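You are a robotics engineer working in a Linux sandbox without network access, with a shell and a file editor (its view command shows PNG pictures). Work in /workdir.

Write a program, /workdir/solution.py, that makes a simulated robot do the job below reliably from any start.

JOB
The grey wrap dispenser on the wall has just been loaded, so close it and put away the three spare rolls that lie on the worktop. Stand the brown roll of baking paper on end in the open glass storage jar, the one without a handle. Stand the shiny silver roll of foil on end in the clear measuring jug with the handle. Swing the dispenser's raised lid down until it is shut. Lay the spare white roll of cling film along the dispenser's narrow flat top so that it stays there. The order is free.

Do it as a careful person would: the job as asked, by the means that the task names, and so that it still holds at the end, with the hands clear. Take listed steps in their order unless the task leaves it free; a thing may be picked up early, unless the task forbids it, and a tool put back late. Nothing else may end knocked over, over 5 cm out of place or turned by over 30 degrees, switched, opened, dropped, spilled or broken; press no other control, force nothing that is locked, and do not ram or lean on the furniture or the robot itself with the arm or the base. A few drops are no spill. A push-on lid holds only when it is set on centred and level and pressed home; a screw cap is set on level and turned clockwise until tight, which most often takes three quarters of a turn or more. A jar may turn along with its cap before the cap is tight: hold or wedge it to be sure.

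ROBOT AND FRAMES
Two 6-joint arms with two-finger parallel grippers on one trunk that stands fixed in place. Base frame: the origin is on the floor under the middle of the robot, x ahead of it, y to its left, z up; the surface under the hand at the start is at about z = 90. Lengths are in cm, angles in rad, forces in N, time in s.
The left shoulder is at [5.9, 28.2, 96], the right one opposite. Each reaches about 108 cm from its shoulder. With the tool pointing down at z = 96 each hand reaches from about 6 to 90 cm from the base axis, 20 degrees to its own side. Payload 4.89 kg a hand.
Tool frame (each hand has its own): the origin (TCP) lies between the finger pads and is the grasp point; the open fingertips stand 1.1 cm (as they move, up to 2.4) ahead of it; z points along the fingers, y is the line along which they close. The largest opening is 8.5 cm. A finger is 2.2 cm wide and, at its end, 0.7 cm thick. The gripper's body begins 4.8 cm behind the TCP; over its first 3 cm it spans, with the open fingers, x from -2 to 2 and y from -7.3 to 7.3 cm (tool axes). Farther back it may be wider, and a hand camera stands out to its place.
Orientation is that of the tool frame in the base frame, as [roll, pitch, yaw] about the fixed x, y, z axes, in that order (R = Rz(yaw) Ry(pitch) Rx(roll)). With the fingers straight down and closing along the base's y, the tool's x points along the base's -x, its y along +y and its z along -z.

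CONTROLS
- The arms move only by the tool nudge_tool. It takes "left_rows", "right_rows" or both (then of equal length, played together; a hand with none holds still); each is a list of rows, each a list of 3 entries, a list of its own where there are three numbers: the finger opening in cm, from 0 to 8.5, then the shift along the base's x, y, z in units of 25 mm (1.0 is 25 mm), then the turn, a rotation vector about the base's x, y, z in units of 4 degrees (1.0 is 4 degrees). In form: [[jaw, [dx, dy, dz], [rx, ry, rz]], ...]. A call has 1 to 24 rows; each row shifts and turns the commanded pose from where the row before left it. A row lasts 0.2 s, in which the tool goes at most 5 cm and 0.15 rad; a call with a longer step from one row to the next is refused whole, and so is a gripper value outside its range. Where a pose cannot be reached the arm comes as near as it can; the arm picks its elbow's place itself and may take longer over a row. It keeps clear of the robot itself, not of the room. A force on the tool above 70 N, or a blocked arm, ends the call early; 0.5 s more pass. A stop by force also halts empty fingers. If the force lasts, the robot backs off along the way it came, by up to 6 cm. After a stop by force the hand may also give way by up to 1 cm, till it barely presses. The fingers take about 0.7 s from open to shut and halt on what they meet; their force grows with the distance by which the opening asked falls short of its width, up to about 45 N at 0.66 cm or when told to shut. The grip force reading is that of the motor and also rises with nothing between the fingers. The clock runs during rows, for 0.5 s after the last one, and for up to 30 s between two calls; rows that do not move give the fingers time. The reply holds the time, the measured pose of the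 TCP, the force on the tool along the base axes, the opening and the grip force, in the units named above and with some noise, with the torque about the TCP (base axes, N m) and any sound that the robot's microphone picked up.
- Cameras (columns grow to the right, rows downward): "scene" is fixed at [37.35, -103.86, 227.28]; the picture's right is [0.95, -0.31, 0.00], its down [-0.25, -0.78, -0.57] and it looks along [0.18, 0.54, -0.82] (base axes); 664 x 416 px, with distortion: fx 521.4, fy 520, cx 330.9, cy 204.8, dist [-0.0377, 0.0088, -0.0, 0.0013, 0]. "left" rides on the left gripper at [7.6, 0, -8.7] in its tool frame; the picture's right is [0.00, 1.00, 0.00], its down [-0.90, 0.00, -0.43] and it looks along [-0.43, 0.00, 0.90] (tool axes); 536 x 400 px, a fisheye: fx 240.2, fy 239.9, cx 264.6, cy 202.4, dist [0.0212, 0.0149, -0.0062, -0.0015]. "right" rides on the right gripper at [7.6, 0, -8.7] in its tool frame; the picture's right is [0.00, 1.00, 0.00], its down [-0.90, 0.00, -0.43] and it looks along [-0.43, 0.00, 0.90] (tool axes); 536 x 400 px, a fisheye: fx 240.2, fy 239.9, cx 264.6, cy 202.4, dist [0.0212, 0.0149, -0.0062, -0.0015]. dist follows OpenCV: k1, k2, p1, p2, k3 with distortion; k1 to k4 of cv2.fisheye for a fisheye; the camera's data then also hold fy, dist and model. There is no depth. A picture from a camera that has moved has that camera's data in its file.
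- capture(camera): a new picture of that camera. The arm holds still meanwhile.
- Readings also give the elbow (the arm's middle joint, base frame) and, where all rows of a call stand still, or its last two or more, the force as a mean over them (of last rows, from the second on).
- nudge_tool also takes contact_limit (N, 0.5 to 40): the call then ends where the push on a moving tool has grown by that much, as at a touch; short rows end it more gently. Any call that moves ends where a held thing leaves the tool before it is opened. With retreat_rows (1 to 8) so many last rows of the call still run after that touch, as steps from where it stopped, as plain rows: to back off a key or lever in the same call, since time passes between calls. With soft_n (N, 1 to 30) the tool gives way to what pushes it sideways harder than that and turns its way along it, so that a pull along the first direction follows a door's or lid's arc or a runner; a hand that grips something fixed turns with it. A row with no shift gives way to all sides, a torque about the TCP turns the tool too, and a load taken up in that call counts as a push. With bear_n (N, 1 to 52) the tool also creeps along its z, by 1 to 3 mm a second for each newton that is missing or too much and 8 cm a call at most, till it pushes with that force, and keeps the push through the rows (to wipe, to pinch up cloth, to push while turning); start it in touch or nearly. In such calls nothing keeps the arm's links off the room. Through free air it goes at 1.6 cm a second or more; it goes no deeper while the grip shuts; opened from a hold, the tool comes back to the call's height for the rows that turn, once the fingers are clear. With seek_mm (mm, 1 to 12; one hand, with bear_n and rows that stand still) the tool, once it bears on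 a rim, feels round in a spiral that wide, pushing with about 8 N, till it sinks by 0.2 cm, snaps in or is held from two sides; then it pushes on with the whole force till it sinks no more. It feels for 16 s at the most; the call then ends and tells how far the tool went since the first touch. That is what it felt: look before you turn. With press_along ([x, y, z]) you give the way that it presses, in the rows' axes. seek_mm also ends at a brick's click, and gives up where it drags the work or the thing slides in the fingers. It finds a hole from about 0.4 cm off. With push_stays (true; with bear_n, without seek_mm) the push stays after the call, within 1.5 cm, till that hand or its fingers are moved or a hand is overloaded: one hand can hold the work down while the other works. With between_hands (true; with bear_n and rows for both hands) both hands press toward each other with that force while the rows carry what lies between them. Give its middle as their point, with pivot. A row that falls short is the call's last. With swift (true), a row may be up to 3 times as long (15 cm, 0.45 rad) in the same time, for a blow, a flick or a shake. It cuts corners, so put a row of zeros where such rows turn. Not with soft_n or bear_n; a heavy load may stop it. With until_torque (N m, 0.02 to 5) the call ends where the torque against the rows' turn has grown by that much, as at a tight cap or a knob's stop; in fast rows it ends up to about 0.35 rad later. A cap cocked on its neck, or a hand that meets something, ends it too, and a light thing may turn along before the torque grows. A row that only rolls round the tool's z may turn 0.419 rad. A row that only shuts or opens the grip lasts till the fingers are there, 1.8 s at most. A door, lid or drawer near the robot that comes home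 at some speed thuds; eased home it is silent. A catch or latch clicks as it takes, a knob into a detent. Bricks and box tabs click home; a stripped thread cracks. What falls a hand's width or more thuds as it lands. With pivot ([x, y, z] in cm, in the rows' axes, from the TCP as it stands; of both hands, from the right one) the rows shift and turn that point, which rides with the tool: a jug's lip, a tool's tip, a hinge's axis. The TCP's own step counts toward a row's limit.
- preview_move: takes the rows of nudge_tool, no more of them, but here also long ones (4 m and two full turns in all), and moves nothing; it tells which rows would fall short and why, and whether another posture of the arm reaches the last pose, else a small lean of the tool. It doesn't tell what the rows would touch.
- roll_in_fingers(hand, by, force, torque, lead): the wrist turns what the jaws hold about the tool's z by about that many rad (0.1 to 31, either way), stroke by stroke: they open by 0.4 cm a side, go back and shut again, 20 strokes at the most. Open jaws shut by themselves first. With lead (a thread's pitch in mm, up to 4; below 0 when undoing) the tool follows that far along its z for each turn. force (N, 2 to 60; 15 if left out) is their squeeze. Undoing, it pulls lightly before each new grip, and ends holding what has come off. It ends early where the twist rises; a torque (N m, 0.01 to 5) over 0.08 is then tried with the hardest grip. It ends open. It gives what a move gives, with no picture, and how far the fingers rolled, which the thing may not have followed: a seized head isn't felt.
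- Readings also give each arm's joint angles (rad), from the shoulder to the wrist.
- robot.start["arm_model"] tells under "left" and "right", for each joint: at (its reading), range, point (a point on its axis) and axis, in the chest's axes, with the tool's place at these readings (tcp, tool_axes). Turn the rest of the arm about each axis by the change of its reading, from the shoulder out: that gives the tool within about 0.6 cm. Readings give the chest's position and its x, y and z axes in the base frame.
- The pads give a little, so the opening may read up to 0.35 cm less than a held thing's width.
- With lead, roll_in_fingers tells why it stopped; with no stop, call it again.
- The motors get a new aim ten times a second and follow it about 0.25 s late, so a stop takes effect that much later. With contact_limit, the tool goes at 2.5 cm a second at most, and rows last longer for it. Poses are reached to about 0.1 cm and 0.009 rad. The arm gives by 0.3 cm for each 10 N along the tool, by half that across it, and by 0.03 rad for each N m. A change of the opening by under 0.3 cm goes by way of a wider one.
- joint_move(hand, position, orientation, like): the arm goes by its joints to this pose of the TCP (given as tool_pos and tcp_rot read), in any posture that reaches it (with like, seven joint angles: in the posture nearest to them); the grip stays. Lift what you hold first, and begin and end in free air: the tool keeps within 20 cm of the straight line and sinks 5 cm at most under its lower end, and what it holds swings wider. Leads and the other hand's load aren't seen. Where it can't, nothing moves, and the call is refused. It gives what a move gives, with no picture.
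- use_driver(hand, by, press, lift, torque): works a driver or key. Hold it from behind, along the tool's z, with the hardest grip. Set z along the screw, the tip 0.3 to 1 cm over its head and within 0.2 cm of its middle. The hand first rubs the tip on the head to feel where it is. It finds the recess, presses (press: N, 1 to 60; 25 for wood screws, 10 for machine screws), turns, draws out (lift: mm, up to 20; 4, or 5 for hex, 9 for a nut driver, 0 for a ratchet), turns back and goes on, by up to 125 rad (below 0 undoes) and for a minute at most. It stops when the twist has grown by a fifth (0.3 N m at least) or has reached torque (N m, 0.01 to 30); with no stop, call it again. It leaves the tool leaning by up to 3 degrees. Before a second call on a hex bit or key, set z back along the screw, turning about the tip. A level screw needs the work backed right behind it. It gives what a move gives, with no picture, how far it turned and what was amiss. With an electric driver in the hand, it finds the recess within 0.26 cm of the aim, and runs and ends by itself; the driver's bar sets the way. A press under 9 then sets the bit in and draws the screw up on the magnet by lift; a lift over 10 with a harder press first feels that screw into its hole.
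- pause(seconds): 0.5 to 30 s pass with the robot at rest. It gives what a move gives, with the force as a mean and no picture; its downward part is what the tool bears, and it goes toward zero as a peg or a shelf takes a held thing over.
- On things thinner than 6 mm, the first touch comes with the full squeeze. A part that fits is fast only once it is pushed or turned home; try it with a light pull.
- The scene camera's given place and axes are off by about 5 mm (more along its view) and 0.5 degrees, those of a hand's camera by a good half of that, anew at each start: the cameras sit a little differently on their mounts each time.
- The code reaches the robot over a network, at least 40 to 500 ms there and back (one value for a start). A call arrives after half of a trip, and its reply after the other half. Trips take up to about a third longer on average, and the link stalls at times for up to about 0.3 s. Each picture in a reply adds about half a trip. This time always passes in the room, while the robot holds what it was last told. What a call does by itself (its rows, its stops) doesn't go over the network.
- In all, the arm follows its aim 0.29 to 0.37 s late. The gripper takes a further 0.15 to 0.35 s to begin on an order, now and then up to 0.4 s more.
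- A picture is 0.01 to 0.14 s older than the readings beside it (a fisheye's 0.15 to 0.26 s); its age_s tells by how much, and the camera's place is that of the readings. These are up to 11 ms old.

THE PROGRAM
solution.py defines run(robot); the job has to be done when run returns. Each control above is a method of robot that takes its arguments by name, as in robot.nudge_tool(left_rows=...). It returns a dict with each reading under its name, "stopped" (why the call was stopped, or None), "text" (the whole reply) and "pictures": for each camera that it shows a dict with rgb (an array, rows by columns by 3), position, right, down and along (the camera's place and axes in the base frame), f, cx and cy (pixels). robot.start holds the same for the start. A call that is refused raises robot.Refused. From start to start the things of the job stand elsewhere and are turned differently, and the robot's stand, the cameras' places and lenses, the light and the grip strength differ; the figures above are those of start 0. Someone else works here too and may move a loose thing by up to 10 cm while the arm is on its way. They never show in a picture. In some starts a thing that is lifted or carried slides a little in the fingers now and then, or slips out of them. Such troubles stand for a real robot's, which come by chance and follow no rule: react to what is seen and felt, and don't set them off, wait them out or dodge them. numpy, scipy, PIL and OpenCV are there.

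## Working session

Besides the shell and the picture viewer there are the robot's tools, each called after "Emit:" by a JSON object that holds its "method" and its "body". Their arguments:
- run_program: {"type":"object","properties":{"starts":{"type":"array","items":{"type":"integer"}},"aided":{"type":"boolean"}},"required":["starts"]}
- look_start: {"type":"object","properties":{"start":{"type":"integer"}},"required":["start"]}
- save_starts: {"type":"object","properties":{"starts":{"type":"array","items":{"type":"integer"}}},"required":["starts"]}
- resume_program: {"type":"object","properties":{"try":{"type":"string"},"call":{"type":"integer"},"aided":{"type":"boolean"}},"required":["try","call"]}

Start 0 reads:
t: 0.0
left_tool_pos: [51.27, 28.2, 122.95]
left_tcp_rot: [-3.142, 0.0, -3.141]
left_wrist_force: [0.0, -0.3, 0.1]
left_ft_torque: [0.01, -0.03, -0.03]
left_grip_width: 8.52
left_finger_force: 0.2
left_joint angles: [0.009, -0.066, 0.0, 1.412, 1.346, 1.571, 0.009]
left_elbow: [2.98, 41.36, 138.25]
right_tool_pos: [32.56, -34.49, 147.98]
right_tcp_rot: [3.141, 0.0, -3.141]
right_wrist_force: [-0.1, 0.0, 0.6]
right_ft_torque: [0.02, 0.01, 0.03]
right_grip_width: 8.51
right_finger_force: 0.0
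right_joint angles: [-0.23, -0.126, 0.0, 0.648, 0.52, 1.571, -0.23]
right_elbow: [0.69, -40.45, 138.19]
chest position: [-0.0, -0.0, 95.98]
chest axes: [[1.0, -0.0002, 0.0], [0.0002, 1.0, 0.0], [0.0, 0.0, 1.0]]
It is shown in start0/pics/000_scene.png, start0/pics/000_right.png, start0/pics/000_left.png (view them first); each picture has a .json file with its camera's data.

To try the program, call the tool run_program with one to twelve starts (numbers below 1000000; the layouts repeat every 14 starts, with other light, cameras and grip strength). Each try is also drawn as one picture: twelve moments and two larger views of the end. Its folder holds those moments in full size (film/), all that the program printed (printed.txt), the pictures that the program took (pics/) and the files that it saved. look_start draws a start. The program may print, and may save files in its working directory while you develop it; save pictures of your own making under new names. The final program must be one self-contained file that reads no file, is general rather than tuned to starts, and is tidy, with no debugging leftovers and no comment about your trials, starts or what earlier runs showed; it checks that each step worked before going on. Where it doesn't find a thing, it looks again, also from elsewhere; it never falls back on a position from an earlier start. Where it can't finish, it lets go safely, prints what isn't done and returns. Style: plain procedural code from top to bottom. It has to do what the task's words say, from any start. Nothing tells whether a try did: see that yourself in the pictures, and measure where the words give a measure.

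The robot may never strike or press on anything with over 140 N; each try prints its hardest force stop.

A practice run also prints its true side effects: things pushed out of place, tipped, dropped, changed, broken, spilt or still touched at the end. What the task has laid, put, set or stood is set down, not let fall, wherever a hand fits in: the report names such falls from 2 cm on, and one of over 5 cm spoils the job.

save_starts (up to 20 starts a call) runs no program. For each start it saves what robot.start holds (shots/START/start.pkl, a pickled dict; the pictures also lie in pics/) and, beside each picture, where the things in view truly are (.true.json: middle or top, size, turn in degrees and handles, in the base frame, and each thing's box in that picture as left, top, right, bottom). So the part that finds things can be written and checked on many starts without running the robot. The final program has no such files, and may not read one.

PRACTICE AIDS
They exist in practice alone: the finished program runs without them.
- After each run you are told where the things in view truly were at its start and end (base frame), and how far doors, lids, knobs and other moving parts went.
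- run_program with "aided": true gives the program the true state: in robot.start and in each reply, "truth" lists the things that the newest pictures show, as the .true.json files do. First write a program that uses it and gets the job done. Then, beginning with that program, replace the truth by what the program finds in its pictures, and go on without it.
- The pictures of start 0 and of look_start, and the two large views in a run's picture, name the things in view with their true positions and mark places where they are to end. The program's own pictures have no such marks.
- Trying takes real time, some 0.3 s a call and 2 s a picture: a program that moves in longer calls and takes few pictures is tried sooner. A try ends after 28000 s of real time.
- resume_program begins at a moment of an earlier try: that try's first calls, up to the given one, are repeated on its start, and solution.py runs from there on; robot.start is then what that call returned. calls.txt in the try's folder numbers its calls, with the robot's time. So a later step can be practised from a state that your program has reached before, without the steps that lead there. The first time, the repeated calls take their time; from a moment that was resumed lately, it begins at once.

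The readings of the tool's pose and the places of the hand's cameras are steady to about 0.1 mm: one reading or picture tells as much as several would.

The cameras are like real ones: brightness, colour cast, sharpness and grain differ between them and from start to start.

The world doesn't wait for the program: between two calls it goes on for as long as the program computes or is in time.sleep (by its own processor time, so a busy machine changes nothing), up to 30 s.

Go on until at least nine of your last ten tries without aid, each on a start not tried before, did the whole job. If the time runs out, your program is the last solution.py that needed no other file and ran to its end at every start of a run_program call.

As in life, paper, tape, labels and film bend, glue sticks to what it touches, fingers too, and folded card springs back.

```bash
cd /workdir; ls -laR . | head -50; cat start0/pics/*.json; nproc; free -g; python3 -c "import cv2, scipy, numpy; print(cv2.__version__, scipy.__version__, numpy.__version__)"; pip list 2>/dev/null
```

```text
.:
total 16
drwxr-xr-x  4 agent agent 4096 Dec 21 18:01 .
drwxr-xr-x 22 root  root  4096 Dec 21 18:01 ..
drwxr-xr-x  2 agent agent 4096 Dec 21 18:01 pics
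drwxr-xr-x  3 agent agent 4096 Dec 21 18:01 start0

./pics:
total 8
drwxr-xr-x 2 agent agent 4096 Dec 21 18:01 .
drwxr-xr-x 4 agent agent 4096 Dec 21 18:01 ..

./start0:
total 12
drwxr-xr-x 3 agent agent 4096 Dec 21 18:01 .
drwxr-xr-x 4 agent agent 4096 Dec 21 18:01 ..
drwxr-xr-x 2 agent agent 4096 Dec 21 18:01 pics

./start0/pics:
total 996
drwxr-xr-x 2 agent agent   4096 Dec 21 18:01 .
drwxr-xr-x 3 agent agent   4096 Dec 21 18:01 ..
-rw-r--r-- 1 agent agent    268 Jan  1  1970 000_left.json
-rw-r--r-- 1 agent agent 296586 Jan  1  1970 000_left.png
-rw-r--r-- 1 agent agent    273 Jan  1  1970 000_right.json
-rw-r--r-- 1 agent agent 285508 Jan  1  1970 000_right.png
-rw-r--r-- 1 agent agent    272 Jan  1  1970 000_scene.json
-rw-r--r-- 1 agent agent 409834 Jan  1  1970 000_scene.png
{"position": [43.68, 28.2, 131.66], "right": [-0.001, 1.0, -0.0003], "down": [0.9022, 0.001, 0.4314], "along": [0.4314, 0.0001, -0.9022], "f": 240.2, "cx": 264.6, "cy": 202.4, "fy": 239.9, "dist": [0.0212, 0.0149, -0.0062, -0.0015], "model": "fisheye", "age_s": 0.174}{"position": [24.99, -34.44, 156.68], "right": [-0.0005, 1.0, -0.0005], "down": [0.9022, 0.0006, 0.4314], "along": [0.4314, -0.0002, -0.9022], "f": 240.2, "cx": 264.6, "cy": 202.4, "fy": 239.9, "dist": [0.0212, 0.0149, -0.0062, -0.0015], "model": "fisheye", "age_s": 0.172}{"position": [37.35, -103.86, 227.28], "right": [0.9506, -0.3103, 0.0], "down": [-0.2549, -0.7808, -0.5704], "along": [0.177, 0.5423, -0.8213], "f": 521.4, "cx": 330.9, "cy": 204.8, "fy": 520.0, "dist": [-0.0377, 0.0088, -0.0, 0.0013, 0], "model": "radial", "age_s": 0.03}2
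               total        used        free      shared  buff/cache   available
Mem:               3           0           3           0           0           3
Swap:              0           0           0
4.12.0 1.16.1 2.3.5
```

View /workdir/start0/pics/000_scene.png

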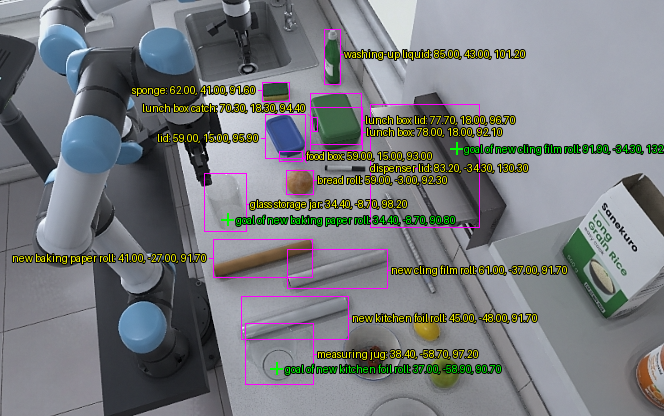

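View /workdir/start0/pics/000_right.png

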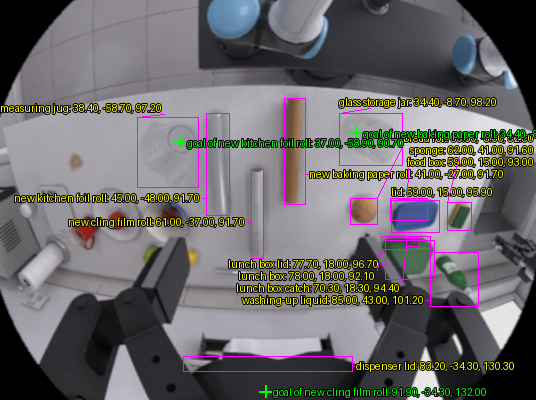

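View /workdir/start0/pics/000_left.png

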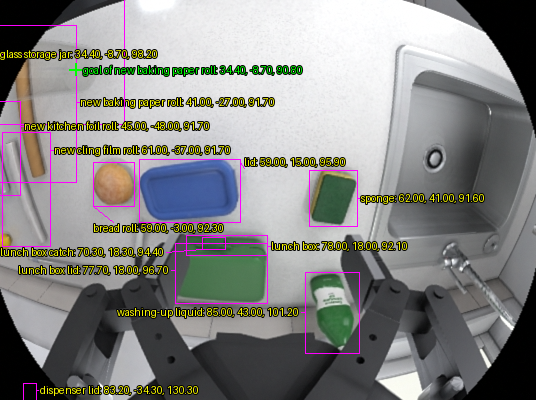

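Emit:
{"method": "save_starts", "body": {"starts": [0,1,2,3,4,5,6,7,8,9,10,11,12,13]}}

```text
shots/0: start.pkl, pics/000_scene.true.json, pics/000_right.true.json, pics/000_left.true.json
shots/1: start.pkl, pics/000_scene.true.json, pics/000_right.true.json, pics/000_left.true.json
shots/2: start.pkl, pics/000_scene.true.json, pics/000_right.true.json, pics/000_left.true.json
shots/3: start.pkl, pics/000_scene.true.json, pics/000_right.true.json, pics/000_left.true.json
shots/4: start.pkl, pics/000_scene.true.json, pics/000_right.true.json, pics/000_left.true.json
start 5: the simulator could not run this start; take another
shots/6: start.pkl, pics/000_scene.true.json, pics/000_right.true.json, pics/000_left.true.json
shots/7: start.pkl, pics/000_scene.true.json, pics/000_right.true.json, pics/000_left.true.json
shots/8: start.pkl, pics/000_scene.true.json, pics/000_right.true.json, pics/000_left.true.json
shots/9: start.pkl, pics/000_scene.true.json, pics/000_right.true.json, pics/000_left.true.json
shots/10: start.pkl, pics/000_scene.true.json, pics/000_right.true.json, pics/000_left.true.json
shots/11: start.pkl, pics/000_scene.true.json, pics/000_right.true.json, pics/000_left.true.json
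shots/12: start.pkl, pics/000_scene.true.json, pics/000_right.true.json, pics/000_left.true.json
shots/13: start.pkl, pics/000_scene.true.json, pics/000_right.true.json, pics/000_left.true.json
```

```bash
cd /workdir; ls shots/0 shots/0/pics; cat shots/0/pics/000_scene.true.json; echo; python3 -c "
import pickle
d=pickle.load(open('shots/0/start.pkl','rb'))
for k,v in d.items():
    if k=='pictures':
        for c,p in v.items(): print(c,{a:(b if a!='rgb' else b.shape) for a,b in p.items()})
    else: print(k,':',v)
"
```

```text
shots/0:
pics
start.pkl

shots/0/pics:
000_left.json
000_left.png
000_left.true.json
000_right.json
000_right.png
000_right.true.json
000_scene.json
000_scene.png
000_scene.true.json
{"time_s": 0.0, "things": [{"name": "new baking paper roll", "centre": [41.0, -27.0, 91.7], "size": [3.4, 3.6, 29.6], "yaw": -176.0, "tilt": 90, "foot_top_z": [90.0, 93.4], "box": [213, 239, 312, 277]}, {"name": "glass storage jar", "centre": [34.4, -8.7, 98.2], "size": [10.0, 10.0, 16.4], "yaw": -93.0, "tilt": 0, "foot_top_z": [90.0, 106.4], "box": [204, 173, 246, 231]}, {"name": "new kitchen foil roll", "centre": [45.0, -48.0, 91.7], "size": [3.4, 3.6, 29.6], "yaw": -178.0, "tilt": 90, "foot_top_z": [90.0, 93.4], "box": [241, 296, 348, 339]}, {"name": "measuring jug", "centre": [38.4, -58.7, 97.2], "size": [17.3, 12.0, 14.5], "yaw": 7.0, "tilt": 0, "foot_top_z": [90.0, 104.5], "handles": [[46.4, -57.8, 98.0]], "box": [245, 323, 313, 384]}, {"name": "dispenser lid", "centre": [83.2, -34.3, 130.3], "handles": [[76.5, -34.3, 131.8]], "moves": "turns", "axis": [0.0, 1.0, 0.0], "pivot": [89.4, -34.3, 128.7], "now": 101.7, "shut_open": [0.0, 102.0], "box": [370, 104, 479, 227]}, {"name": "new cling film roll", "centre": [61.0, -37.0, 91.7], "size": [3.4, 3.6, 29.6],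 "yaw": 0.0, "tilt": 90, "foot_top_z": [90.0, 93.4], "box": [287, 249, 387, 288]}, {"name": "dispenser top", "top": [91.9, -34.3, 132.0], "size": [36.0, 5.6], "yaw": -90.0}, {"name": "lid", "centre": [59.0, 15.0, 95.9], "size": [17.0, 9.8, 1.7], "yaw": -84.0, "tilt": 0, "foot_top_z": [95.1, 96.8], "box": [265, 114, 305, 158]}, {"name": "food box", "centre": [59.0, 15.0, 93.0], "size": [16.2, 9.0, 6.1], "yaw": -84.0, "tilt": 0, "foot_top_z": [90.0, 96.1], "box": [279, 151, 302, 161]}, {"name": "sponge", "centre": [62.0, 41.0, 91.6], "corners": [[66.9, 43.2, 90.3], [58.1, 44.7, 90.3], [57.1, 38.8, 91.7], [65.9, 37.3, 92.9]], "top_z": 93.2, "box": [262, 82, 289, 101]}, {"name": "lunch box catch", "centre": [70.3, 18.3, 94.4], "handles": [[70.0, 18.3, 95.6]], "moves": "turns", "axis": [-0.04, -1.0, 0.0], "pivot": [70.6, 18.2, 93.0], "now": 0.0, "shut_open": [0.0, 90.0], "box": [312, 117, 317, 131]}, {"name": "lunch box lid", "centre": [77.7, 18.0, 96.7], "handles": [[70.8, 18.2, 95.0]], "moves": "turns", "axis": [0.04, 1.0, 0.0], "pivot": [85.1, 17.7, 94.4], "now": -0.0, "shut_open": [0.0, 105.0], "box": [310, 93, 361, 144]}, {"name": "lunch box", "centre": [78.0, 18.0, 92.1], "size": [21.0, 13.8, 4.3], "yaw": -92.0, "tilt": 0, "foot_top_z": [90.0, 94.3], "box": [310, 107, 362, 150]}, {"name": "washing-up liquid", "centre": [85.0, 43.0, 101.2], "size": [7.8, 5.0, 22.5], "yaw": -85.0, "tilt": 0, "foot_top_z": [90.0, 112.5], "box": [324, 29, 340, 84]}, {"name": "bread roll", "centre": [59.0, -3.0, 92.3], "corners": [[62.9, -0.7, 91.7], [57.1, 0.9, 91.5], [55.1, -5.4, 91.6], [61.2, -6.9, 91.8]], "top_z": 95.4, "box": [286, 170, 313, 194]}]}
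stopped : None
text : t: 0.0
left_tool_pos: [51.27, 28.2, 122.95]
left_tcp_rot: [-3.142, 0.0, -3.141]
left_wrist_force: [0.0, -0.3, 0.1]
left_ft_torque: [0.01, -0.03, -0.03]
left_grip_width: 8.52
left_finger_force: 0.2
left_joint angles: [0.009, -0.066, 0.0, 1.412, 1.346, 1.571, 0.009]
left_elbow: [2.98, 41.36, 138.25]
right_tool_pos: [32.56, -34.49, 147.98]
right_tcp_rot: [3.141, 0.0, -3.141]
right_wrist_force: [-0.1, 0.0, 0.6]
right_ft_torque: [0.02, 0.01, 0.03]
right_grip_width: 8.51
right_finger_force: 0.0
right_joint angles: [-0.23, -0.126, 0.0, 0.648, 0.52, 1.571, -0.23]
right_elbow: [0.69, -40.45, 138.19]
chest position: [-0.0, -0.0, 95.98]
chest axes: [[1.0, -0.0002, 0.0], [0.0002, 1.0, 0.0], [0.0, 0.0, 1.0]]
t : 0.0
left_tool_pos : [51.27, 28.2, 122.95]
left_tcp_rot : [-3.142, 0.0, -3.141]
left_wrist_force : [0.0, -0.3, 0.1]
left_ft_torque : [0.01, -0.03, -0.03]
left_grip_width : 8.52
left_finger_force : 0.2
left_joint angles : [0.009, -0.066, 0.0, 1.412, 1.346, 1.571, 0.009]
left_elbow : [2.98, 41.36, 138.25]
right_tool_pos : [32.56, -34.49, 147.98]
right_tcp_rot : [3.141, 0.0, -3.141]
right_wrist_force : [-0.1, 0.0, 0.6]
right_ft_torque : [0.02, 0.01, 0.03]
right_grip_width : 8.51
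right_finger_force : 0.0
right_joint angles : [-0.23, -0.126, 0.0, 0.648, 0.52, 1.571, -0.23]
right_elbow : [0.69, -40.45, 138.19]
chest position : [-0.0, -0.0, 95.98]
chest axes : [[1.0, -0.0002, 0.0], [0.0002, 1.0, 0.0], [0.0, 0.0, 1.0]]
scene {'position': array([  37.35, -103.86,  227.28]), 'right': array([ 0.9506, -0.3103,  0.    ]), 'down': array([-0.2549, -0.7808, -0.5704]), 'along': array([ 0.177 ,  0.5423, -0.8213]), 'f': 521.4, 'cx': 330.9, 'cy': 204.8, 'fy': 520.0, 'dist': array([-0.0377,  0.0088, -0.    ,  0.0013,  0.    ]), 'model': 'radial', 'age_s': 0.03, 'rgb': (416, 664, 3)}
right {'position': array([ 24.99, -34.44, 156.68]), 'right': array([-5.e-04,  1.e+00, -5.e-04]), 'down': array([9.022e-01, 6.000e-04, 4.314e-01]), 'along': array([ 4.314e-01, -2.000e-04, -9.022e-01]), 'f': 240.2, 'cx': 264.6, 'cy': 202.4, 'fy': 239.9, 'dist': array([ 0.0212,  0.0149, -0.0062, -0.0015]), 'model': 'fisheye', 'age_s': 0.172, 'rgb': (400, 536, 3)}
left {'position': array([ 43.68,  28.2 , 131.66]), 'right': array([-1.e-03,  1.e+00, -3.e-04]), 'down': array([0.9022, 0.001 , 0.4314]), 'along': array([ 4.314e-01,  1.000e-04, -9.022e-01]), 'f': 240.2, 'cx': 264.6, 'cy': 202.4, 'fy': 239.9, 'dist': array([ 0.0212,  0.0149, -0.0062, -0.0015]), 'model': 'fisheye', 'age_s': 0.174, 'rgb': (400, 536, 3)}
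arm_model : {'left': {'at': [0.0089, -0.06632, 0.0, 1.41197, 1.34582, 1.5708, 0.00873], 'range': [[-2.96706, 2.96706], [-1.65806, 1.95477], [0.0, 0.0], [0.03491, 2.86234], [-1.15192, 4.76475], [-2.96706, 2.96706], [-3.05433, 3.05433]], 'point': [[6.0, 42.0, 0.0], [5.88, 28.2, 0.0], [5.88, 28.2, 0.0], [3.18, 41.32, 42.41], [41.39, 40.99, 51.15], [41.28, 28.29, 51.15], [51.28, 28.2, 41.15]], 'axis': [[0.0, 0.0, -1.0], [0.0088, 1.0, 0.0], [0.0, 0.0, 0.0], [0.0088, 1.0, 0.0], [-0.0088, -1.0, 0.0], [1.0, -0.0088, 0.0], [0.0, 0.0001, 1.0]], 'slides': [False, False, False, False, False, False, False], 'tcp': [51.28, 28.2, 26.95], 'tool_axes': [[-1.0, 0.0, 0.0], [0.0, 1.0, -0.0001], [0.0, -0.0001, -1.0]]}, 'right': {'at': [-0.23108, -0.12654, 0.0, 0.64682, 0.52046, 1.5708, -0.23091], 'range': [[-2.96706, 2.96706], [-1.65806, 1.95477], [0.0, 0.0], [0.03491, 2.86234], [-1.15192, 4.76475], [-2.96706, 2.96706], [-3.05433, 3.05433]], 'point': [[6.0, -42.0, 0.0], [9.16, -28.57, 0.0], [9.16, -28.57, 0.0], [0.94, -40.09, 42.16], [19.92, -44.56, 76.17], [22.82, -32.19, 76.17], [32.56, -34.48, 66.17]], 'axis': [[0.0, 0.0, 1.0], [0.2291, 0.9734, 0.0], [0.0, 0.0, 0.0], [0.2291, 0.9734, 0.0], [-0.2291, -0.9734, 0.0], [-0.9734, 0.2291, 0.0], [0.0001, 0.0, -1.0]], 'slides': [False, False, False, False, False, False, False], 'tcp': [32.56, -34.48, 51.97], 'tool_axes': [[-1.0, 0.0002, -0.0001], [0.0002, 1.0, 0.0], [0.0001, 0.0, -1.0]]}}
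```

```bash
cd /workdir; python3 -c "
import pickle,json,glob,os
import numpy as np
for s in [0,1,2,3,4,6,7,8,9,10,11,12,13]:
    d=pickle.load(open(f'shots/{s}/start.pkl','rb'))
    print('=====',s,d['left_tool_pos'],d['left_tcp_rot'],d['right_tool_pos'],d['right_tcp_rot'],d['chest position'],d['chest axes'][0])
    for c,p in d['pictures'].items(): print('  ',c,p['position'],p['along'],p['f'],p['rgb'].shape,p['model'])
    T={}
    for f in glob.glob(f'shots/{s}/pics/*.true.json'):
        for t in json.load(open(f))['things']: T[t['name']]=t
    for n,t in T.items():
        if any(k in n for k in ['roll','jar','jug','dispenser']) and 'bread' not in n:
            print('  ',{k:v for k,v in t.items() if k not in ('box','shut_open','moves')})
    print('   other:',[(n,t.get('centre',t.get('top'))) for n,t in T.items() if not (any(k in n for k in ['roll','jar','jug','dispenser']) and 'bread' not in n)])
"
python3 -c "
from PIL import Image
S=[0,1,2,3,4,6,7,8,9,10,11,12,13]
for k in range(0,13,4):
    im=Image.new('RGB',(664*2+536*0,416*2))
    for i,s in enumerate(S[k:k+4]):
        im.paste(Image.open(f'/workdir/shots/{s}/pics/000_scene.png'),((i%2)*664,(i//2)*416))
    im.save(f'/tmp/sc{k}.png')
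"
```

```text
===== 0 [51.27, 28.2, 122.95] [-3.142, 0.0, -3.141] [32.56, -34.49, 147.98] [3.141, 0.0, -3.141] [-0.0, -0.0, 95.98] [1.0, -0.0002, 0.0]
   scene [  37.35 -103.86  227.28] [ 0.177   0.5423 -0.8213] 521.4 (416, 664, 3) radial
   right [ 24.99 -34.44 156.68] [ 4.314e-01 -2.000e-04 -9.022e-01] 240.2 (400, 536, 3) fisheye
   left [ 43.68  28.2  131.66] [ 4.314e-01  1.000e-04 -9.022e-01] 240.2 (400, 536, 3) fisheye
   {'name': 'new baking paper roll', 'centre': [41.0, -27.0, 91.7], 'size': [3.4, 3.6, 29.6], 'yaw': -176.0, 'tilt': 90, 'foot_top_z': [90.0, 93.4]}
   {'name': 'glass storage jar', 'centre': [34.4, -8.7, 98.2], 'size': [10.0, 10.0, 16.4], 'yaw': -93.0, 'tilt': 0, 'foot_top_z': [90.0, 106.4]}
   {'name': 'new kitchen foil roll', 'centre': [45.0, -48.0, 91.7], 'size': [3.4, 3.6, 29.6], 'yaw': -178.0, 'tilt': 90, 'foot_top_z': [90.0, 93.4]}
   {'name': 'measuring jug', 'centre': [38.4, -58.7, 97.2], 'size': [17.3, 12.0, 14.5], 'yaw': 7.0, 'tilt': 0, 'foot_top_z': [90.0, 104.5], 'handles': [[46.4, -57.8, 98.0]]}
   {'name': 'dispenser lid', 'centre': [83.2, -34.3, 130.3], 'handles': [[76.5, -34.3, 131.8]], 'axis': [0.0, 1.0, 0.0], 'pivot': [89.4, -34.3, 128.7], 'now': 101.7}
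   {'name': 'new cling film roll', 'centre': [61.0, -37.0, 91.7], 'size': [3.4, 3.6, 29.6], 'yaw': 0.0, 'tilt': 90, 'foot_top_z': [90.0, 93.4]}
   {'name': 'dispenser top', 'top': [91.9, -34.3, 132.0], 'size': [36.0, 5.6], 'yaw': -90.0}
   other: [('lid', [59.0, 15.0, 95.9]), ('food box', [59.0, 15.0, 93.0]), ('sponge', [62.0, 41.0, 91.6]), ('lunch box catch', [70.3, 18.3, 94.4]), ('lunch box lid', [77.7, 18.0, 96.7]), ('lunch box', [78.0, 18.0, 92.1]), ('washing-up liquid', [85.0, 43.0, 101.2]), ('bread roll', [59.0, -3.0, 92.3])]
===== 1 [51.28, 28.2, 122.95] [3.142, 0.0, -3.142] [29.66, -37.0, 147.99] [-3.141, 0.0, -3.141] [0.0, -0.0, 96.0] [1.0, -0.0002, 0.0]
   scene [  53.59 -102.66  201.84] [ 0.0852  0.5956 -0.7987] 331.7 (416, 664, 3) radial
   right [ 21.94 -36.92 156.7 ] [ 4.308e-01 -8.000e-04 -9.024e-01] 240.2 (400, 536, 3) fisheye
   left [ 43.58  28.18 131.66] [ 4.306e-01 -5.000e-04 -9.026e-01] 240.2 (400, 536, 3) fisheye
   {'name': 'new baking paper roll', 'centre': [46.0, -22.0, 91.7], 'size': [3.4, 3.6, 29.6], 'yaw': -176.0, 'tilt': 90, 'foot_top_z': [90.0, 93.4]}
   {'name': 'glass storage jar', 'centre': [36.1, -6.2, 98.2], 'size': [10.0, 10.0, 16.4], 'yaw': 148.0, 'tilt': 0, 'foot_top_z': [90.0, 106.4]}
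   {'name': 'new kitchen foil roll', 'centre': [50.0, -43.0, 91.7], 'size': [3.4, 3.6, 29.6], 'yaw': -178.0, 'tilt': 90, 'foot_top_z': [90.0, 93.4]}
   {'name': 'measuring jug', 'centre': [36.1, -72.7, 97.2], 'size': [17.3, 12.0, 14.5], 'yaw': 95.0, 'tilt': 0, 'foot_top_z': [90.0, 104.5], 'handles': [[35.4, -64.7, 98.0]]}
   {'name': 'dispenser lid', 'centre': [88.2, -29.3, 130.3], 'handles': [[81.5, -29.3, 131.8]], 'axis': [0.0, 1.0, 0.0], 'pivot': [94.4, -29.3, 128.7], 'now': 101.7}
   {'name': 'new cling film roll', 'centre': [66.0, -32.0, 91.7], 'size': [3.4, 3.6, 29.6], 'yaw': 0.0, 'tilt': 90, 'foot_top_z': [90.0, 93.4]}
   {'name': 'dispenser top', 'top': [96.9, -29.3, 132.0], 'size': [36.0, 5.6], 'yaw': -90.0}
   other: [('lid', [64.0, 20.0, 95.9]), ('food box', [64.0, 20.0, 93.0]), ('lunch box catch', [75.3, 23.3, 94.4]), ('sponge', [67.0, 46.0, 91.6]), ('lunch box lid', [82.7, 23.0, 96.7]), ('bread roll', [64.0, 2.0, 92.3])]
===== 2 [32.01, 21.93, 148.0] [3.141, 0.0, -3.142] [51.29, -28.19, 122.96] [3.142, 0.0, 3.142] [0.0, -0.01, 95.98] [1.0, 0.0, 0.0]
   scene [ 26.44  91.76 186.18] [ 0.2838 -0.7099 -0.6446] 335.5 (416, 664, 3) radial
   right [ 43.71 -28.13 131.68] [ 0.4299  0.0015 -0.9029] 240.2 (400, 536, 3) fisheye
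   left [ 24.4   21.97 156.73] [ 0.4301  0.0018 -0.9028] 240.2 (400, 536, 3) fisheye
   {'name': 'new baking paper roll', 'centre': [41.0, 23.0, 91.7], 'size': [3.4, 3.6, 29.6], 'yaw': -176.0, 'tilt': 90, 'foot_top_z': [90.0, 93.4]}
   {'name': 'glass storage jar', 'centre': [40.0, 50.1, 98.2], 'size': [10.0, 10.0, 16.4], 'yaw': -74.0, 'tilt': 0, 'foot_top_z': [90.0, 106.4]}
   {'name': 'new kitchen foil roll', 'centre': [45.0, 2.0, 91.7], 'size': [3.4, 3.6, 29.6], 'yaw': -178.0, 'tilt': 90, 'foot_top_z': [90.0, 93.4]}
   {'name': 'measuring jug', 'centre': [29.5, -14.4, 97.2], 'size': [17.3, 12.0, 14.5], 'yaw': 64.0, 'tilt': 0, 'foot_top_z': [90.0, 104.5], 'handles': [[33.1, -7.2, 98.0]]}
   {'name': 'dispenser lid', 'centre': [83.2, 15.8, 130.3], 'handles': [[76.5, 15.8, 131.8]], 'axis': [0.0, 1.0, 0.0], 'pivot': [89.4, 15.8, 128.7], 'now': 101.7}
   {'name': 'new cling film roll', 'centre': [61.0, 13.0, 91.7], 'size': [3.4, 3.6, 29.6], 'yaw': 0.0, 'tilt': 90, 'foot_top_z': [90.0, 93.4]}
   {'name': 'dispenser top', 'top': [91.9, 15.8, 132.0], 'size': [36.0, 5.6], 'yaw': -90.0}
   other: [('tomato', [63.0, -36.0, 93.1]), ('cereal bowl', [61.0, -15.0, 93.4]), ('cherry tomato', [62.6, -14.1, 92.2]), ('side plate', [62.0, -37.0, 91.0]), ('apple', [77.5, -25.0, 93.3]), ('mug', [68.5, -52.0, 94.7]), ('lemon', [78.0, -12.0, 92.8])]
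===== 3 [33.82, 28.41, 97.61] [-3.131, 0.045, -3.138] [32.71, -28.59, 96.42] [-3.141, 0.0, -3.142] [-0.0, -0.01, 96.0] [1.0, -0.0001, 0.0]
   scene [-20.2   53.15 200.46] [ 0.6755 -0.2399 -0.6972] 346.5 (416, 664, 3) radial
   right [ 25.03 -28.65 105.13] [ 0.4303  0.0028 -0.9027] 240.2 (400, 536, 3) fisheye
   left [ 25.77  28.42 105.94] [ 0.4712 -0.0052 -0.882 ] 240.2 (400, 536, 3) fisheye
   {'name': 'new baking paper roll', 'centre': [46.0, 58.0, 91.7], 'size': [3.4, 3.6, 29.6], 'yaw': -176.0, 'tilt': 90, 'foot_top_z': [90.0, 93.4]}
   {'name': 'glass storage jar', 'centre': [34.6, 74.0, 98.2], 'size': [10.0, 10.0, 16.4], 'yaw': 137.0, 'tilt': 0, 'foot_top_z': [90.0, 106.4]}
   {'name': 'new kitchen foil roll', 'centre': [50.0, 37.0, 91.7], 'size': [3.4, 3.6, 29.6], 'yaw': -178.0, 'tilt': 90, 'foot_top_z': [90.0, 93.4]}
   {'name': 'measuring jug', 'centre': [35.2, 19.1, 97.5], 'size': [17.3, 12.0, 14.5], 'yaw': 0.0, 'tilt': 3, 'foot_top_z': [89.8, 105.1], 'handles': [[43.2, 19.1, 98.1]]}
   {'name': 'dispenser lid', 'centre': [88.2, 50.7, 130.3], 'handles': [[81.5, 50.7, 131.8]], 'axis': [0.0, 1.0, 0.0], 'pivot': [94.5, 50.7, 128.7], 'now': 101.7}
   {'name': 'new cling film roll', 'centre': [66.0, 48.0, 91.7], 'size': [3.4, 3.6, 29.6], 'yaw': 0.0, 'tilt': 90, 'foot_top_z': [90.0, 93.4]}
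   {'name': 'dispenser top', 'top': [96.9, 50.7, 132.0], 'size': [36.0, 5.6], 'yaw': -90.0}
   other: [('cherry tomato', [67.6, 20.9, 92.2]), ('top right kitchen unit drawer', [57.1, 40.4, 77.7]), ('cereal bowl', [66.0, 20.0, 93.4]), ('kitchen scale', [66.0, -33.0, 90.9]), ('dial', [64.0, -52.0, 94.8]), ('kitchen timer', [64.0, -52.0, 91.7]), ('mug', [73.5, -17.0, 94.7])]
===== 4 [30.47, 36.36, 148.01] [3.141, 0.002, -3.141] [51.22, -28.18, 122.94] [-3.142, 0.0, 3.141] [-0.0, -0.0, 96.0] [1.0, 0.0, 0.0]
   scene [ 52.95  83.09 207.74] [ 0.1005 -0.4823 -0.8702] 408.5 (416, 664, 3) radial
   right [ 43.56 -28.24 131.67] [ 4.305e-01 -9.000e-04 -9.026e-01] 240.2 (400, 536, 3) fisheye
   left [ 22.83  36.31 156.73] [ 4.317e-01 -7.000e-04 -9.020e-01] 240.2 (400, 536, 3) fisheye
   {'name': 'new baking paper roll', 'centre': [41.0, 43.0, 91.7], 'size': [3.4, 3.6, 29.6], 'yaw': -176.0, 'tilt': 90, 'foot_top_z': [90.0, 93.4]}
   {'name': 'glass storage jar', 'centre': [30.6, 55.4, 98.2], 'size': [10.0, 10.0, 16.4], 'yaw': -52.0, 'tilt': 0, 'foot_top_z': [90.0, 106.4]}
   {'name': 'new kitchen foil roll', 'centre': [45.0, 22.0, 91.7], 'size': [3.4, 3.6, 29.6], 'yaw': -178.0, 'tilt': 90, 'foot_top_z': [90.0, 93.4]}
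   {'name': 'measuring jug', 'centre': [37.1, -10.0, 97.2], 'size': [17.3, 12.0, 14.5], 'yaw': -161.0, 'tilt': 0, 'foot_top_z': [90.0, 104.5], 'handles': [[29.5, -12.5, 98.0]]}
   {'name': 'dispenser lid', 'centre': [83.2, 35.8, 130.3], 'handles': [[76.5, 35.8, 131.8]], 'axis': [0.0, 1.0, 0.0], 'pivot': [89.5, 35.8, 128.7], 'now': 101.7}
   {'name': 'new cling film roll', 'centre': [61.0, 33.0, 91.7], 'size': [3.4, 3.6, 29.6], 'yaw': 0.0, 'tilt': 90, 'foot_top_z': [90.0, 93.4]}
   {'name': 'dispenser top', 'top': [91.9, 35.8, 132.0], 'size': [36.0, 5.6], 'yaw': -90.0}
   other: [('mug', [68.5, -32.0, 94.7]), ('tomato', [63.0, -16.0, 93.1]), ('side plate', [62.0, -17.0, 91.0]), ('kitchen scale', [61.0, -48.0, 90.9]), ('kitchen scale tare button', [52.1, -53.0, 91.9])]
===== 6 [31.75, 22.27, 147.98] [-3.142, 0.0, -3.141] [51.26, -28.19, 122.91] [-3.142, 0.0, 3.142] [-0.0, -0.0, 96.01] [1.0, 0.0, 0.0]
   scene [ 11.04  73.07 185.41] [ 0.493  -0.5648 -0.6618] 315.9 (416, 664, 3) radial
   right [ 43.56 -28.18 131.63] [ 0.4323 -0.0012 -0.9018] 240.2 (400, 536, 3) fisheye
   left [ 24.09  22.28 156.69] [ 0.4324 -0.001  -0.9017] 240.2 (400, 536, 3) fisheye
   {'name': 'new baking paper roll', 'centre': [41.0, 28.0, 91.7], 'size': [3.4, 3.6, 29.6], 'yaw': -176.0, 'tilt': 90, 'foot_top_z': [90.0, 93.4]}
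   {'name': 'glass storage jar', 'centre': [42.1, 46.5, 98.2], 'size': [10.0, 10.0, 16.4], 'yaw': -154.0, 'tilt': 0, 'foot_top_z': [90.0, 106.4]}
   {'name': 'new kitchen foil roll', 'centre': [45.0, 7.0, 91.7], 'size': [3.4, 3.6, 29.6], 'yaw': -178.0, 'tilt': 90, 'foot_top_z': [90.0, 93.4]}
   {'name': 'measuring jug', 'centre': [42.6, -2.4, 97.2], 'size': [17.3, 12.0, 14.5], 'yaw': 1.0, 'tilt': 0, 'foot_top_z': [90.0, 104.5], 'handles': [[50.6, -2.3, 98.0]]}
   {'name': 'dispenser lid', 'centre': [83.2, 20.8, 130.3], 'handles': [[76.5, 20.8, 131.8]], 'axis': [0.0, 1.0, 0.0], 'pivot': [89.5, 20.8, 128.7], 'now': 101.7}
   {'name': 'new cling film roll', 'centre': [61.0, 18.0, 91.7], 'size': [3.4, 3.6, 29.6], 'yaw': 0.0, 'tilt': 90, 'foot_top_z': [90.0, 93.4]}
   {'name': 'dispenser top', 'top': [91.9, 20.8, 132.0], 'size': [36.0, 5.6], 'yaw': -90.0}
   other: [('tomato', [63.0, -31.0, 93.1]), ('side plate', [62.0, -32.0, 91.0]), ('cherry tomato', [62.6, -9.1, 92.2]), ('cereal bowl', [61.0, -10.0, 93.4]), ('mug', [68.5, -47.0, 94.7]), ('apple', [77.5, -20.0, 93.3])]
===== 7 [35.98, 14.55, 147.98] [-3.142, 0.0, -3.141] [34.88, -17.05, 148.0] [-3.142, 0.0, -3.142] [-0.0, -0.01, 95.98] [1.0, -0.0002, 0.0]
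   scene [ 32.71  62.98 180.  ] [ 0.3596 -0.7075 -0.6084] 328.7 (416, 664, 3) radial
   right [ 27.33 -17.03 156.72] [ 4.309e-01  1.000e-04 -9.024e-01] 240.2 (400, 536, 3) fisheye
   left [ 28.37  14.57 156.7 ] [ 4.310e-01 -1.000e-04 -9.023e-01] 240.2 (400, 536, 3) fisheye
   {'name': 'new baking paper roll', 'centre': [51.0, 3.0, 91.7], 'size': [3.4, 3.6, 29.6], 'yaw': -176.0, 'tilt': 90, 'foot_top_z': [90.0, 93.4]}
   {'name': 'glass storage jar', 'centre': [37.4, 14.8, 98.2], 'size': [10.0, 10.0, 16.4], 'yaw': -22.0, 'tilt': 0, 'foot_top_z': [90.0, 106.4]}
   {'name': 'new kitchen foil roll', 'centre': [55.0, -18.0, 91.7], 'size': [3.4, 3.6, 29.6], 'yaw': -178.0, 'tilt': 90, 'foot_top_z': [90.0, 93.4]}
   {'name': 'measuring jug', 'centre': [45.7, -40.4, 97.2], 'size': [17.3, 12.0, 14.5], 'yaw': -151.0, 'tilt': 0, 'foot_top_z': [90.0, 104.5], 'handles': [[38.7, -44.3, 98.0]]}
   {'name': 'dispenser lid', 'centre': [93.2, -4.3, 130.3], 'handles': [[86.5, -4.3, 131.8]], 'axis': [0.0, 1.0, 0.0], 'pivot': [99.4, -4.3, 128.7], 'now': 101.7}
   {'name': 'new cling film roll', 'centre': [71.0, -7.0, 91.7], 'size': [3.4, 3.6, 29.6], 'yaw': 0.0, 'tilt': 90, 'foot_top_z': [90.0, 93.4]}
   {'name': 'dispenser top', 'top': [101.9, -4.3, 132.0], 'size': [36.0, 5.6], 'yaw': -90.0}
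   other: []
===== 8 [26.95, 39.01, 147.97] [3.14, 0.0, 3.142] [51.28, -28.18, 122.93] [3.141, 0.0, -3.142] [-0.01, -0.0, 95.98] [1.0, 0.0, 0.0]
   scene [ -2.7   71.8  181.76] [ 0.6254 -0.4648 -0.6268] 314.2 (416, 664, 3) radial
   right [ 43.73 -28.17 131.66] [ 4.302e-01  1.000e-04 -9.027e-01] 240.2 (400, 536, 3) fisheye
   left [ 19.35  39.02 156.7 ] [ 0.43    0.001  -0.9028] 240.2 (400, 536, 3) fisheye
   {'name': 'new baking paper roll', 'centre': [41.0, 43.0, 91.7], 'size': [3.4, 3.6, 29.6], 'yaw': -176.0, 'tilt': 90, 'foot_top_z': [90.0, 93.4]}
   {'name': 'glass storage jar', 'centre': [43.9, 53.0, 98.2], 'size': [10.0, 10.0, 16.4], 'yaw': 175.0, 'tilt': 0, 'foot_top_z': [90.0, 106.4]}
   {'name': 'new kitchen foil roll', 'centre': [45.0, 22.0, 91.7], 'size': [3.4, 3.6, 29.6], 'yaw': -178.0, 'tilt': 90, 'foot_top_z': [90.0, 93.4]}
   {'name': 'measuring jug', 'centre': [36.7, 5.0, 97.2], 'size': [17.3, 12.0, 14.5], 'yaw': 149.0, 'tilt': 0, 'foot_top_z': [90.0, 104.5], 'handles': [[29.8, 9.1, 98.0]]}
   {'name': 'dispenser lid', 'centre': [83.2, 35.8, 130.3], 'handles': [[76.5, 35.8, 131.8]], 'axis': [0.0, 1.0, 0.0], 'pivot': [89.5, 35.8, 128.7], 'now': 101.7}
   {'name': 'new cling film roll', 'centre': [61.0, 33.0, 91.7], 'size': [3.4, 3.6, 29.6], 'yaw': 0.0, 'tilt': 90, 'foot_top_z': [90.0, 93.4]}
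   {'name': 'dispenser top', 'top': [91.9, 35.8, 132.0], 'size': [36.0, 5.6], 'yaw': -90.0}
   other: [('mug', [68.5, -32.0, 94.7]), ('tomato', [63.0, -16.0, 93.1]), ('side plate', [62.0, -17.0, 91.0]), ('kitchen scale', [61.0, -48.0, 90.9]), ('kitchen scale tare button', [52.1, -53.0, 91.9])]
===== 9 [25.92, 39.73, 147.99] [-3.141, 0.0, 3.141] [51.25, -28.19, 122.94] [-3.141, 0.0, 3.142] [0.02, -0.0, 96.01] [1.0, 0.0, 0.0]
   scene [ -7.2   84.64 176.03] [ 0.659  -0.5233 -0.5402] 343.0 (416, 664, 3) radial
   right [ 43.56 -28.11 131.66] [ 4.299e-01  9.000e-04 -9.030e-01] 240.2 (400, 536, 3) fisheye
   left [ 18.25  39.74 156.72] [ 4.301e-01  8.000e-04 -9.028e-01] 240.2 (400, 536, 3) fisheye
   {'name': 'new baking paper roll', 'centre': [46.0, 48.0, 91.7], 'size': [3.4, 3.6, 29.6], 'yaw': -176.0, 'tilt': 90, 'foot_top_z': [90.0, 93.4]}
   {'name': 'glass storage jar', 'centre': [49.7, 69.7, 98.2], 'size': [10.0, 10.0, 16.4], 'yaw': -45.0, 'tilt': 0, 'foot_top_z': [90.0, 106.4]}
   {'name': 'new kitchen foil roll', 'centre': [50.0, 27.0, 91.7], 'size': [3.4, 3.6, 29.6], 'yaw': -178.0, 'tilt': 90, 'foot_top_z': [90.0, 93.4]}
   {'name': 'measuring jug', 'centre': [40.6, 12.2, 97.2], 'size': [17.3, 12.0, 14.5], 'yaw': -108.0, 'tilt': 0, 'foot_top_z': [90.0, 104.5], 'handles': [[38.1, 4.6, 98.0]]}
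   {'name': 'dispenser lid', 'centre': [88.2, 40.8, 130.3], 'handles': [[81.5, 40.8, 131.8]], 'axis': [0.0, 1.0, 0.0], 'pivot': [94.5, 40.8, 128.7], 'now': 101.7}
   {'name': 'new cling film roll', 'centre': [66.0, 38.0, 91.7], 'size': [3.4, 3.6, 29.6], 'yaw': 0.0, 'tilt': 90, 'foot_top_z': [90.0, 93.4]}
   {'name': 'dispenser top', 'top': [96.9, 40.8, 132.0], 'size': [36.0, 5.6], 'yaw': -90.0}
   other: [('mug', [73.5, -27.0, 94.7]), ('kitchen scale tare button', [57.1, -48.0, 91.9]), ('kitchen scale', [66.0, -43.0, 90.9]), ('tomato', [68.0, -11.0, 93.1]), ('side plate', [67.0, -12.0, 91.0])]
===== 10 [26.27, 28.56, 150.01] [-3.142, 0.0, -3.142] [51.29, -28.18, 122.95] [3.141, 0.0, 3.142] [-0.0, -0.01, 96.01] [1.0, 0.0, 0.0]
   scene [ 61.18 -30.36 218.8 ] [-0.0527  0.6645 -0.7454] 386.9 (416, 664, 3) radial
   right [ 43.56 -28.23 131.68] [ 4.303e-01  8.000e-04 -9.027e-01] 240.2 (400, 536, 3) fisheye
   left [ 18.62  28.52 158.74] [ 0.4302  0.001  -0.9027] 240.2 (400, 536, 3) fisheye
   {'name': 'new baking paper roll', 'centre': [41.0, 59.4, 91.7], 'size': [3.4, 3.6, 29.6], 'yaw': -131.0, 'tilt': 90, 'foot_top_z': [90.0, 93.4]}
   {'name': 'glass storage jar', 'centre': [17.5, 85.6, 98.2], 'size': [10.0, 10.0, 16.4], 'yaw': 134.0, 'tilt': 0, 'foot_top_z': [90.0, 106.4]}
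   {'name': 'new kitchen foil roll', 'centre': [58.7, 47.4, 91.7], 'size': [3.4, 3.6, 29.6], 'yaw': -133.0, 'tilt': 90, 'foot_top_z': [90.0, 93.4]}
   {'name': 'measuring jug', 'centre': [66.5, 19.4, 97.2], 'size': [17.3, 12.0, 14.5], 'yaw': -24.0, 'tilt': 0, 'foot_top_z': [90.0, 104.5], 'handles': [[73.8, 16.1, 98.0]]}
   {'name': 'dispenser lid', 'centre': [76.0, 84.1, 130.3], 'handles': [[71.3, 79.4, 131.8]], 'axis': [-0.71, 0.71, 0.0], 'pivot': [80.4, 88.5, 128.7], 'now': 101.7}
   {'name': 'new cling film roll', 'centre': [62.2, 66.5, 91.7], 'size': [3.4, 3.6, 29.6], 'yaw': 45.0, 'tilt': 90, 'foot_top_z': [90.0, 93.4]}
   {'name': 'dispenser top', 'top': [82.1, 90.3, 132.0], 'size': [36.0, 5.6], 'yaw': -45.0}
   other: []
===== 11 [32.91, 20.53, 147.97] [-3.141, 0.0, -3.142] [51.26, -28.18, 122.94] [-3.141, 0.0, -3.141] [-0.0, 0.0, 95.99] [1.0, 0.0, 0.0]
   scene [ 25.88 -36.99 208.19] [ 0.312   0.4903 -0.8138] 355.2 (416, 664, 3) radial
   right [ 43.64 -28.31 131.68] [ 4.295e-01  1.000e-04 -9.030e-01] 240.2 (400, 536, 3) fisheye
   left [ 25.32  20.52 156.69] [ 4.294e-01  1.000e-04 -9.031e-01] 240.2 (400, 536, 3) fisheye
   {'name': 'new baking paper roll', 'centre': [41.0, 23.0, 91.7], 'size': [3.4, 3.6, 29.6], 'yaw': -176.0, 'tilt': 90, 'foot_top_z': [90.0, 93.4]}
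   {'name': 'glass storage jar', 'centre': [31.6, 49.1, 98.2], 'size': [10.0, 10.0, 16.4], 'yaw': 70.0, 'tilt': 0, 'foot_top_z': [90.0, 106.4]}
   {'name': 'new kitchen foil roll', 'centre': [45.0, 2.0, 91.7], 'size': [3.4, 3.6, 29.6], 'yaw': -180.0, 'tilt': 90, 'foot_top_z': [90.0, 93.4]}
   {'name': 'measuring jug', 'centre': [46.3, -9.8, 94.8], 'size': [17.3, 12.0, 14.5], 'yaw': 140.0, 'tilt': 86, 'foot_top_z': [85.1, 104.6], 'handles': [[41.2, -4.6, 91.3]]}
   {'name': 'dispenser lid', 'centre': [83.2, 15.8, 130.3], 'handles': [[76.5, 15.8, 131.8]], 'axis': [0.0, 1.0, 0.0], 'pivot': [89.5, 15.8, 128.7], 'now': 101.7}
   {'name': 'new cling film roll', 'centre': [61.0, 13.0, 91.7], 'size': [3.4, 3.6, 29.6], 'yaw': 0.0, 'tilt': 90, 'foot_top_z': [90.0, 93.4]}
   {'name': 'dispenser top', 'top': [91.9, 15.8, 132.0], 'size': [36.0, 5.6], 'yaw': -90.0}
   other: [('tomato', [63.0, -36.0, 93.1]), ('cereal bowl', [61.1, -15.0, 93.4]), ('cherry tomato', [62.7, -14.1, 92.2]), ('side plate', [62.0, -37.0, 91.0]), ('apple', [77.5, -25.0, 93.3]), ('mug', [68.5, -52.0, 94.7]), ('lemon', [78.0, -12.0, 92.8])]
===== 12 [26.95, 39.04, 147.99] [3.142, 0.0, -3.142] [51.25, -28.18, 122.91] [3.142, 0.0, -3.142] [-0.01, -0.01, 96.01] [1.0, 0.0, 0.0]
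   scene [ 51.07 102.62 202.61] [ 0.1104 -0.5687 -0.8151] 356.0 (416, 664, 3) radial
   right [ 43.55 -28.25 131.66] [ 4.306e-01  2.000e-04 -9.026e-01] 240.2 (400, 536, 3) fisheye
   left [ 19.33  38.96 156.7 ] [ 4.309e-01  2.000e-04 -9.024e-01] 240.2 (400, 536, 3) fisheye
   {'name': 'new baking paper roll', 'centre': [46.0, 48.0, 91.7], 'size': [3.4, 3.6, 29.6], 'yaw': -176.0, 'tilt': 90, 'foot_top_z': [90.0, 93.4]}
   {'name': 'glass storage jar', 'centre': [41.8, 74.5, 98.2], 'size': [10.0, 10.0, 16.4], 'yaw': -11.0, 'tilt': 0, 'foot_top_z': [90.0, 106.4]}
   {'name': 'new kitchen foil roll', 'centre': [50.0, 27.0, 91.7], 'size': [3.4, 3.6, 29.6], 'yaw': -178.0, 'tilt': 90, 'foot_top_z': [90.0, 93.4]}
   {'name': 'measuring jug', 'centre': [36.8, -5.7, 97.2], 'size': [17.3, 12.0, 14.5], 'yaw': 36.0, 'tilt': 0, 'foot_top_z': [90.0, 104.5], 'handles': [[43.3, -1.0, 98.0]]}
   {'name': 'dispenser lid', 'centre': [88.2, 40.8, 130.3], 'handles': [[81.5, 40.8, 131.8]], 'axis': [0.0, 1.0, 0.0], 'pivot': [94.5, 40.8, 128.7], 'now': 101.7}
   {'name': 'new cling film roll', 'centre': [66.0, 38.0, 91.7], 'size': [3.4, 3.6, 29.6], 'yaw': 0.0, 'tilt': 90, 'foot_top_z': [90.0, 93.4]}
   {'name': 'dispenser top', 'top': [96.9, 40.8, 132.0], 'size': [36.0, 5.6], 'yaw': -90.0}
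   other: [('mug', [73.5, -27.0, 94.7]), ('kitchen scale tare button', [57.1, -48.0, 91.9]), ('kitchen scale', [66.0, -43.0, 90.9]), ('tomato', [68.0, -11.0, 93.1]), ('side plate', [67.0, -12.0, 91.0])]
===== 13 [51.28, 28.18, 122.95] [3.142, 0.0, -3.142] [29.29, -37.3, 147.99] [-3.141, 0.0, 3.142] [0.02, 0.01, 95.99] [1.0, -0.0002, 0.0]
   scene [  19.1  -105.87  188.62] [ 0.4137  0.6238 -0.6632] 314.3 (416, 664, 3) radial
   right [ 21.56 -37.35 156.7 ] [ 4.319e-01 -8.000e-04 -9.019e-01] 240.2 (400, 536, 3) fisheye
   left [ 43.63  28.15 131.66] [ 4.315e-01 -8.000e-04 -9.021e-01] 240.2 (400, 536, 3) fisheye
   {'name': 'new baking paper roll', 'centre': [51.0, -27.0, 91.7], 'size': [3.4, 3.6, 29.6], 'yaw': -176.0, 'tilt': 90, 'foot_top_z': [90.0, 93.4]}
   {'name': 'glass storage jar', 'centre': [51.6, 9.9, 98.2], 'size': [10.0, 10.0, 16.4], 'yaw': -128.0, 'tilt': 0, 'foot_top_z': [90.0, 106.4]}
   {'name': 'new kitchen foil roll', 'centre': [55.0, -48.0, 91.7], 'size': [3.4, 3.6, 29.6], 'yaw': -178.0, 'tilt': 90, 'foot_top_z': [90.0, 93.4]}
   {'name': 'measuring jug', 'centre': [47.1, -79.6, 97.2], 'size': [17.3, 12.0, 14.5], 'yaw': 143.0, 'tilt': 0, 'foot_top_z': [90.0, 104.5], 'handles': [[40.7, -74.8, 98.0]]}
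   {'name': 'dispenser lid', 'centre': [93.2, -34.3, 130.3], 'handles': [[86.5, -34.3, 131.8]], 'axis': [0.0, 1.0, 0.0], 'pivot': [99.4, -34.3, 128.7], 'now': 101.7}
   {'name': 'new cling film roll', 'centre': [71.0, -37.0, 91.7], 'size': [3.4, 3.6, 29.6], 'yaw': 0.0, 'tilt': 90, 'foot_top_z': [90.0, 93.4]}
   {'name': 'dispenser top', 'top': [101.9, -34.3, 132.0], 'size': [36.0, 5.6], 'yaw': -90.0}
   other: [('lid', [69.0, 15.0, 95.9]), ('food box', [69.0, 15.0, 93.0]), ('sponge', [72.0, 41.0, 91.6]), ('lunch box catch', [80.3, 18.3, 94.4])]
```

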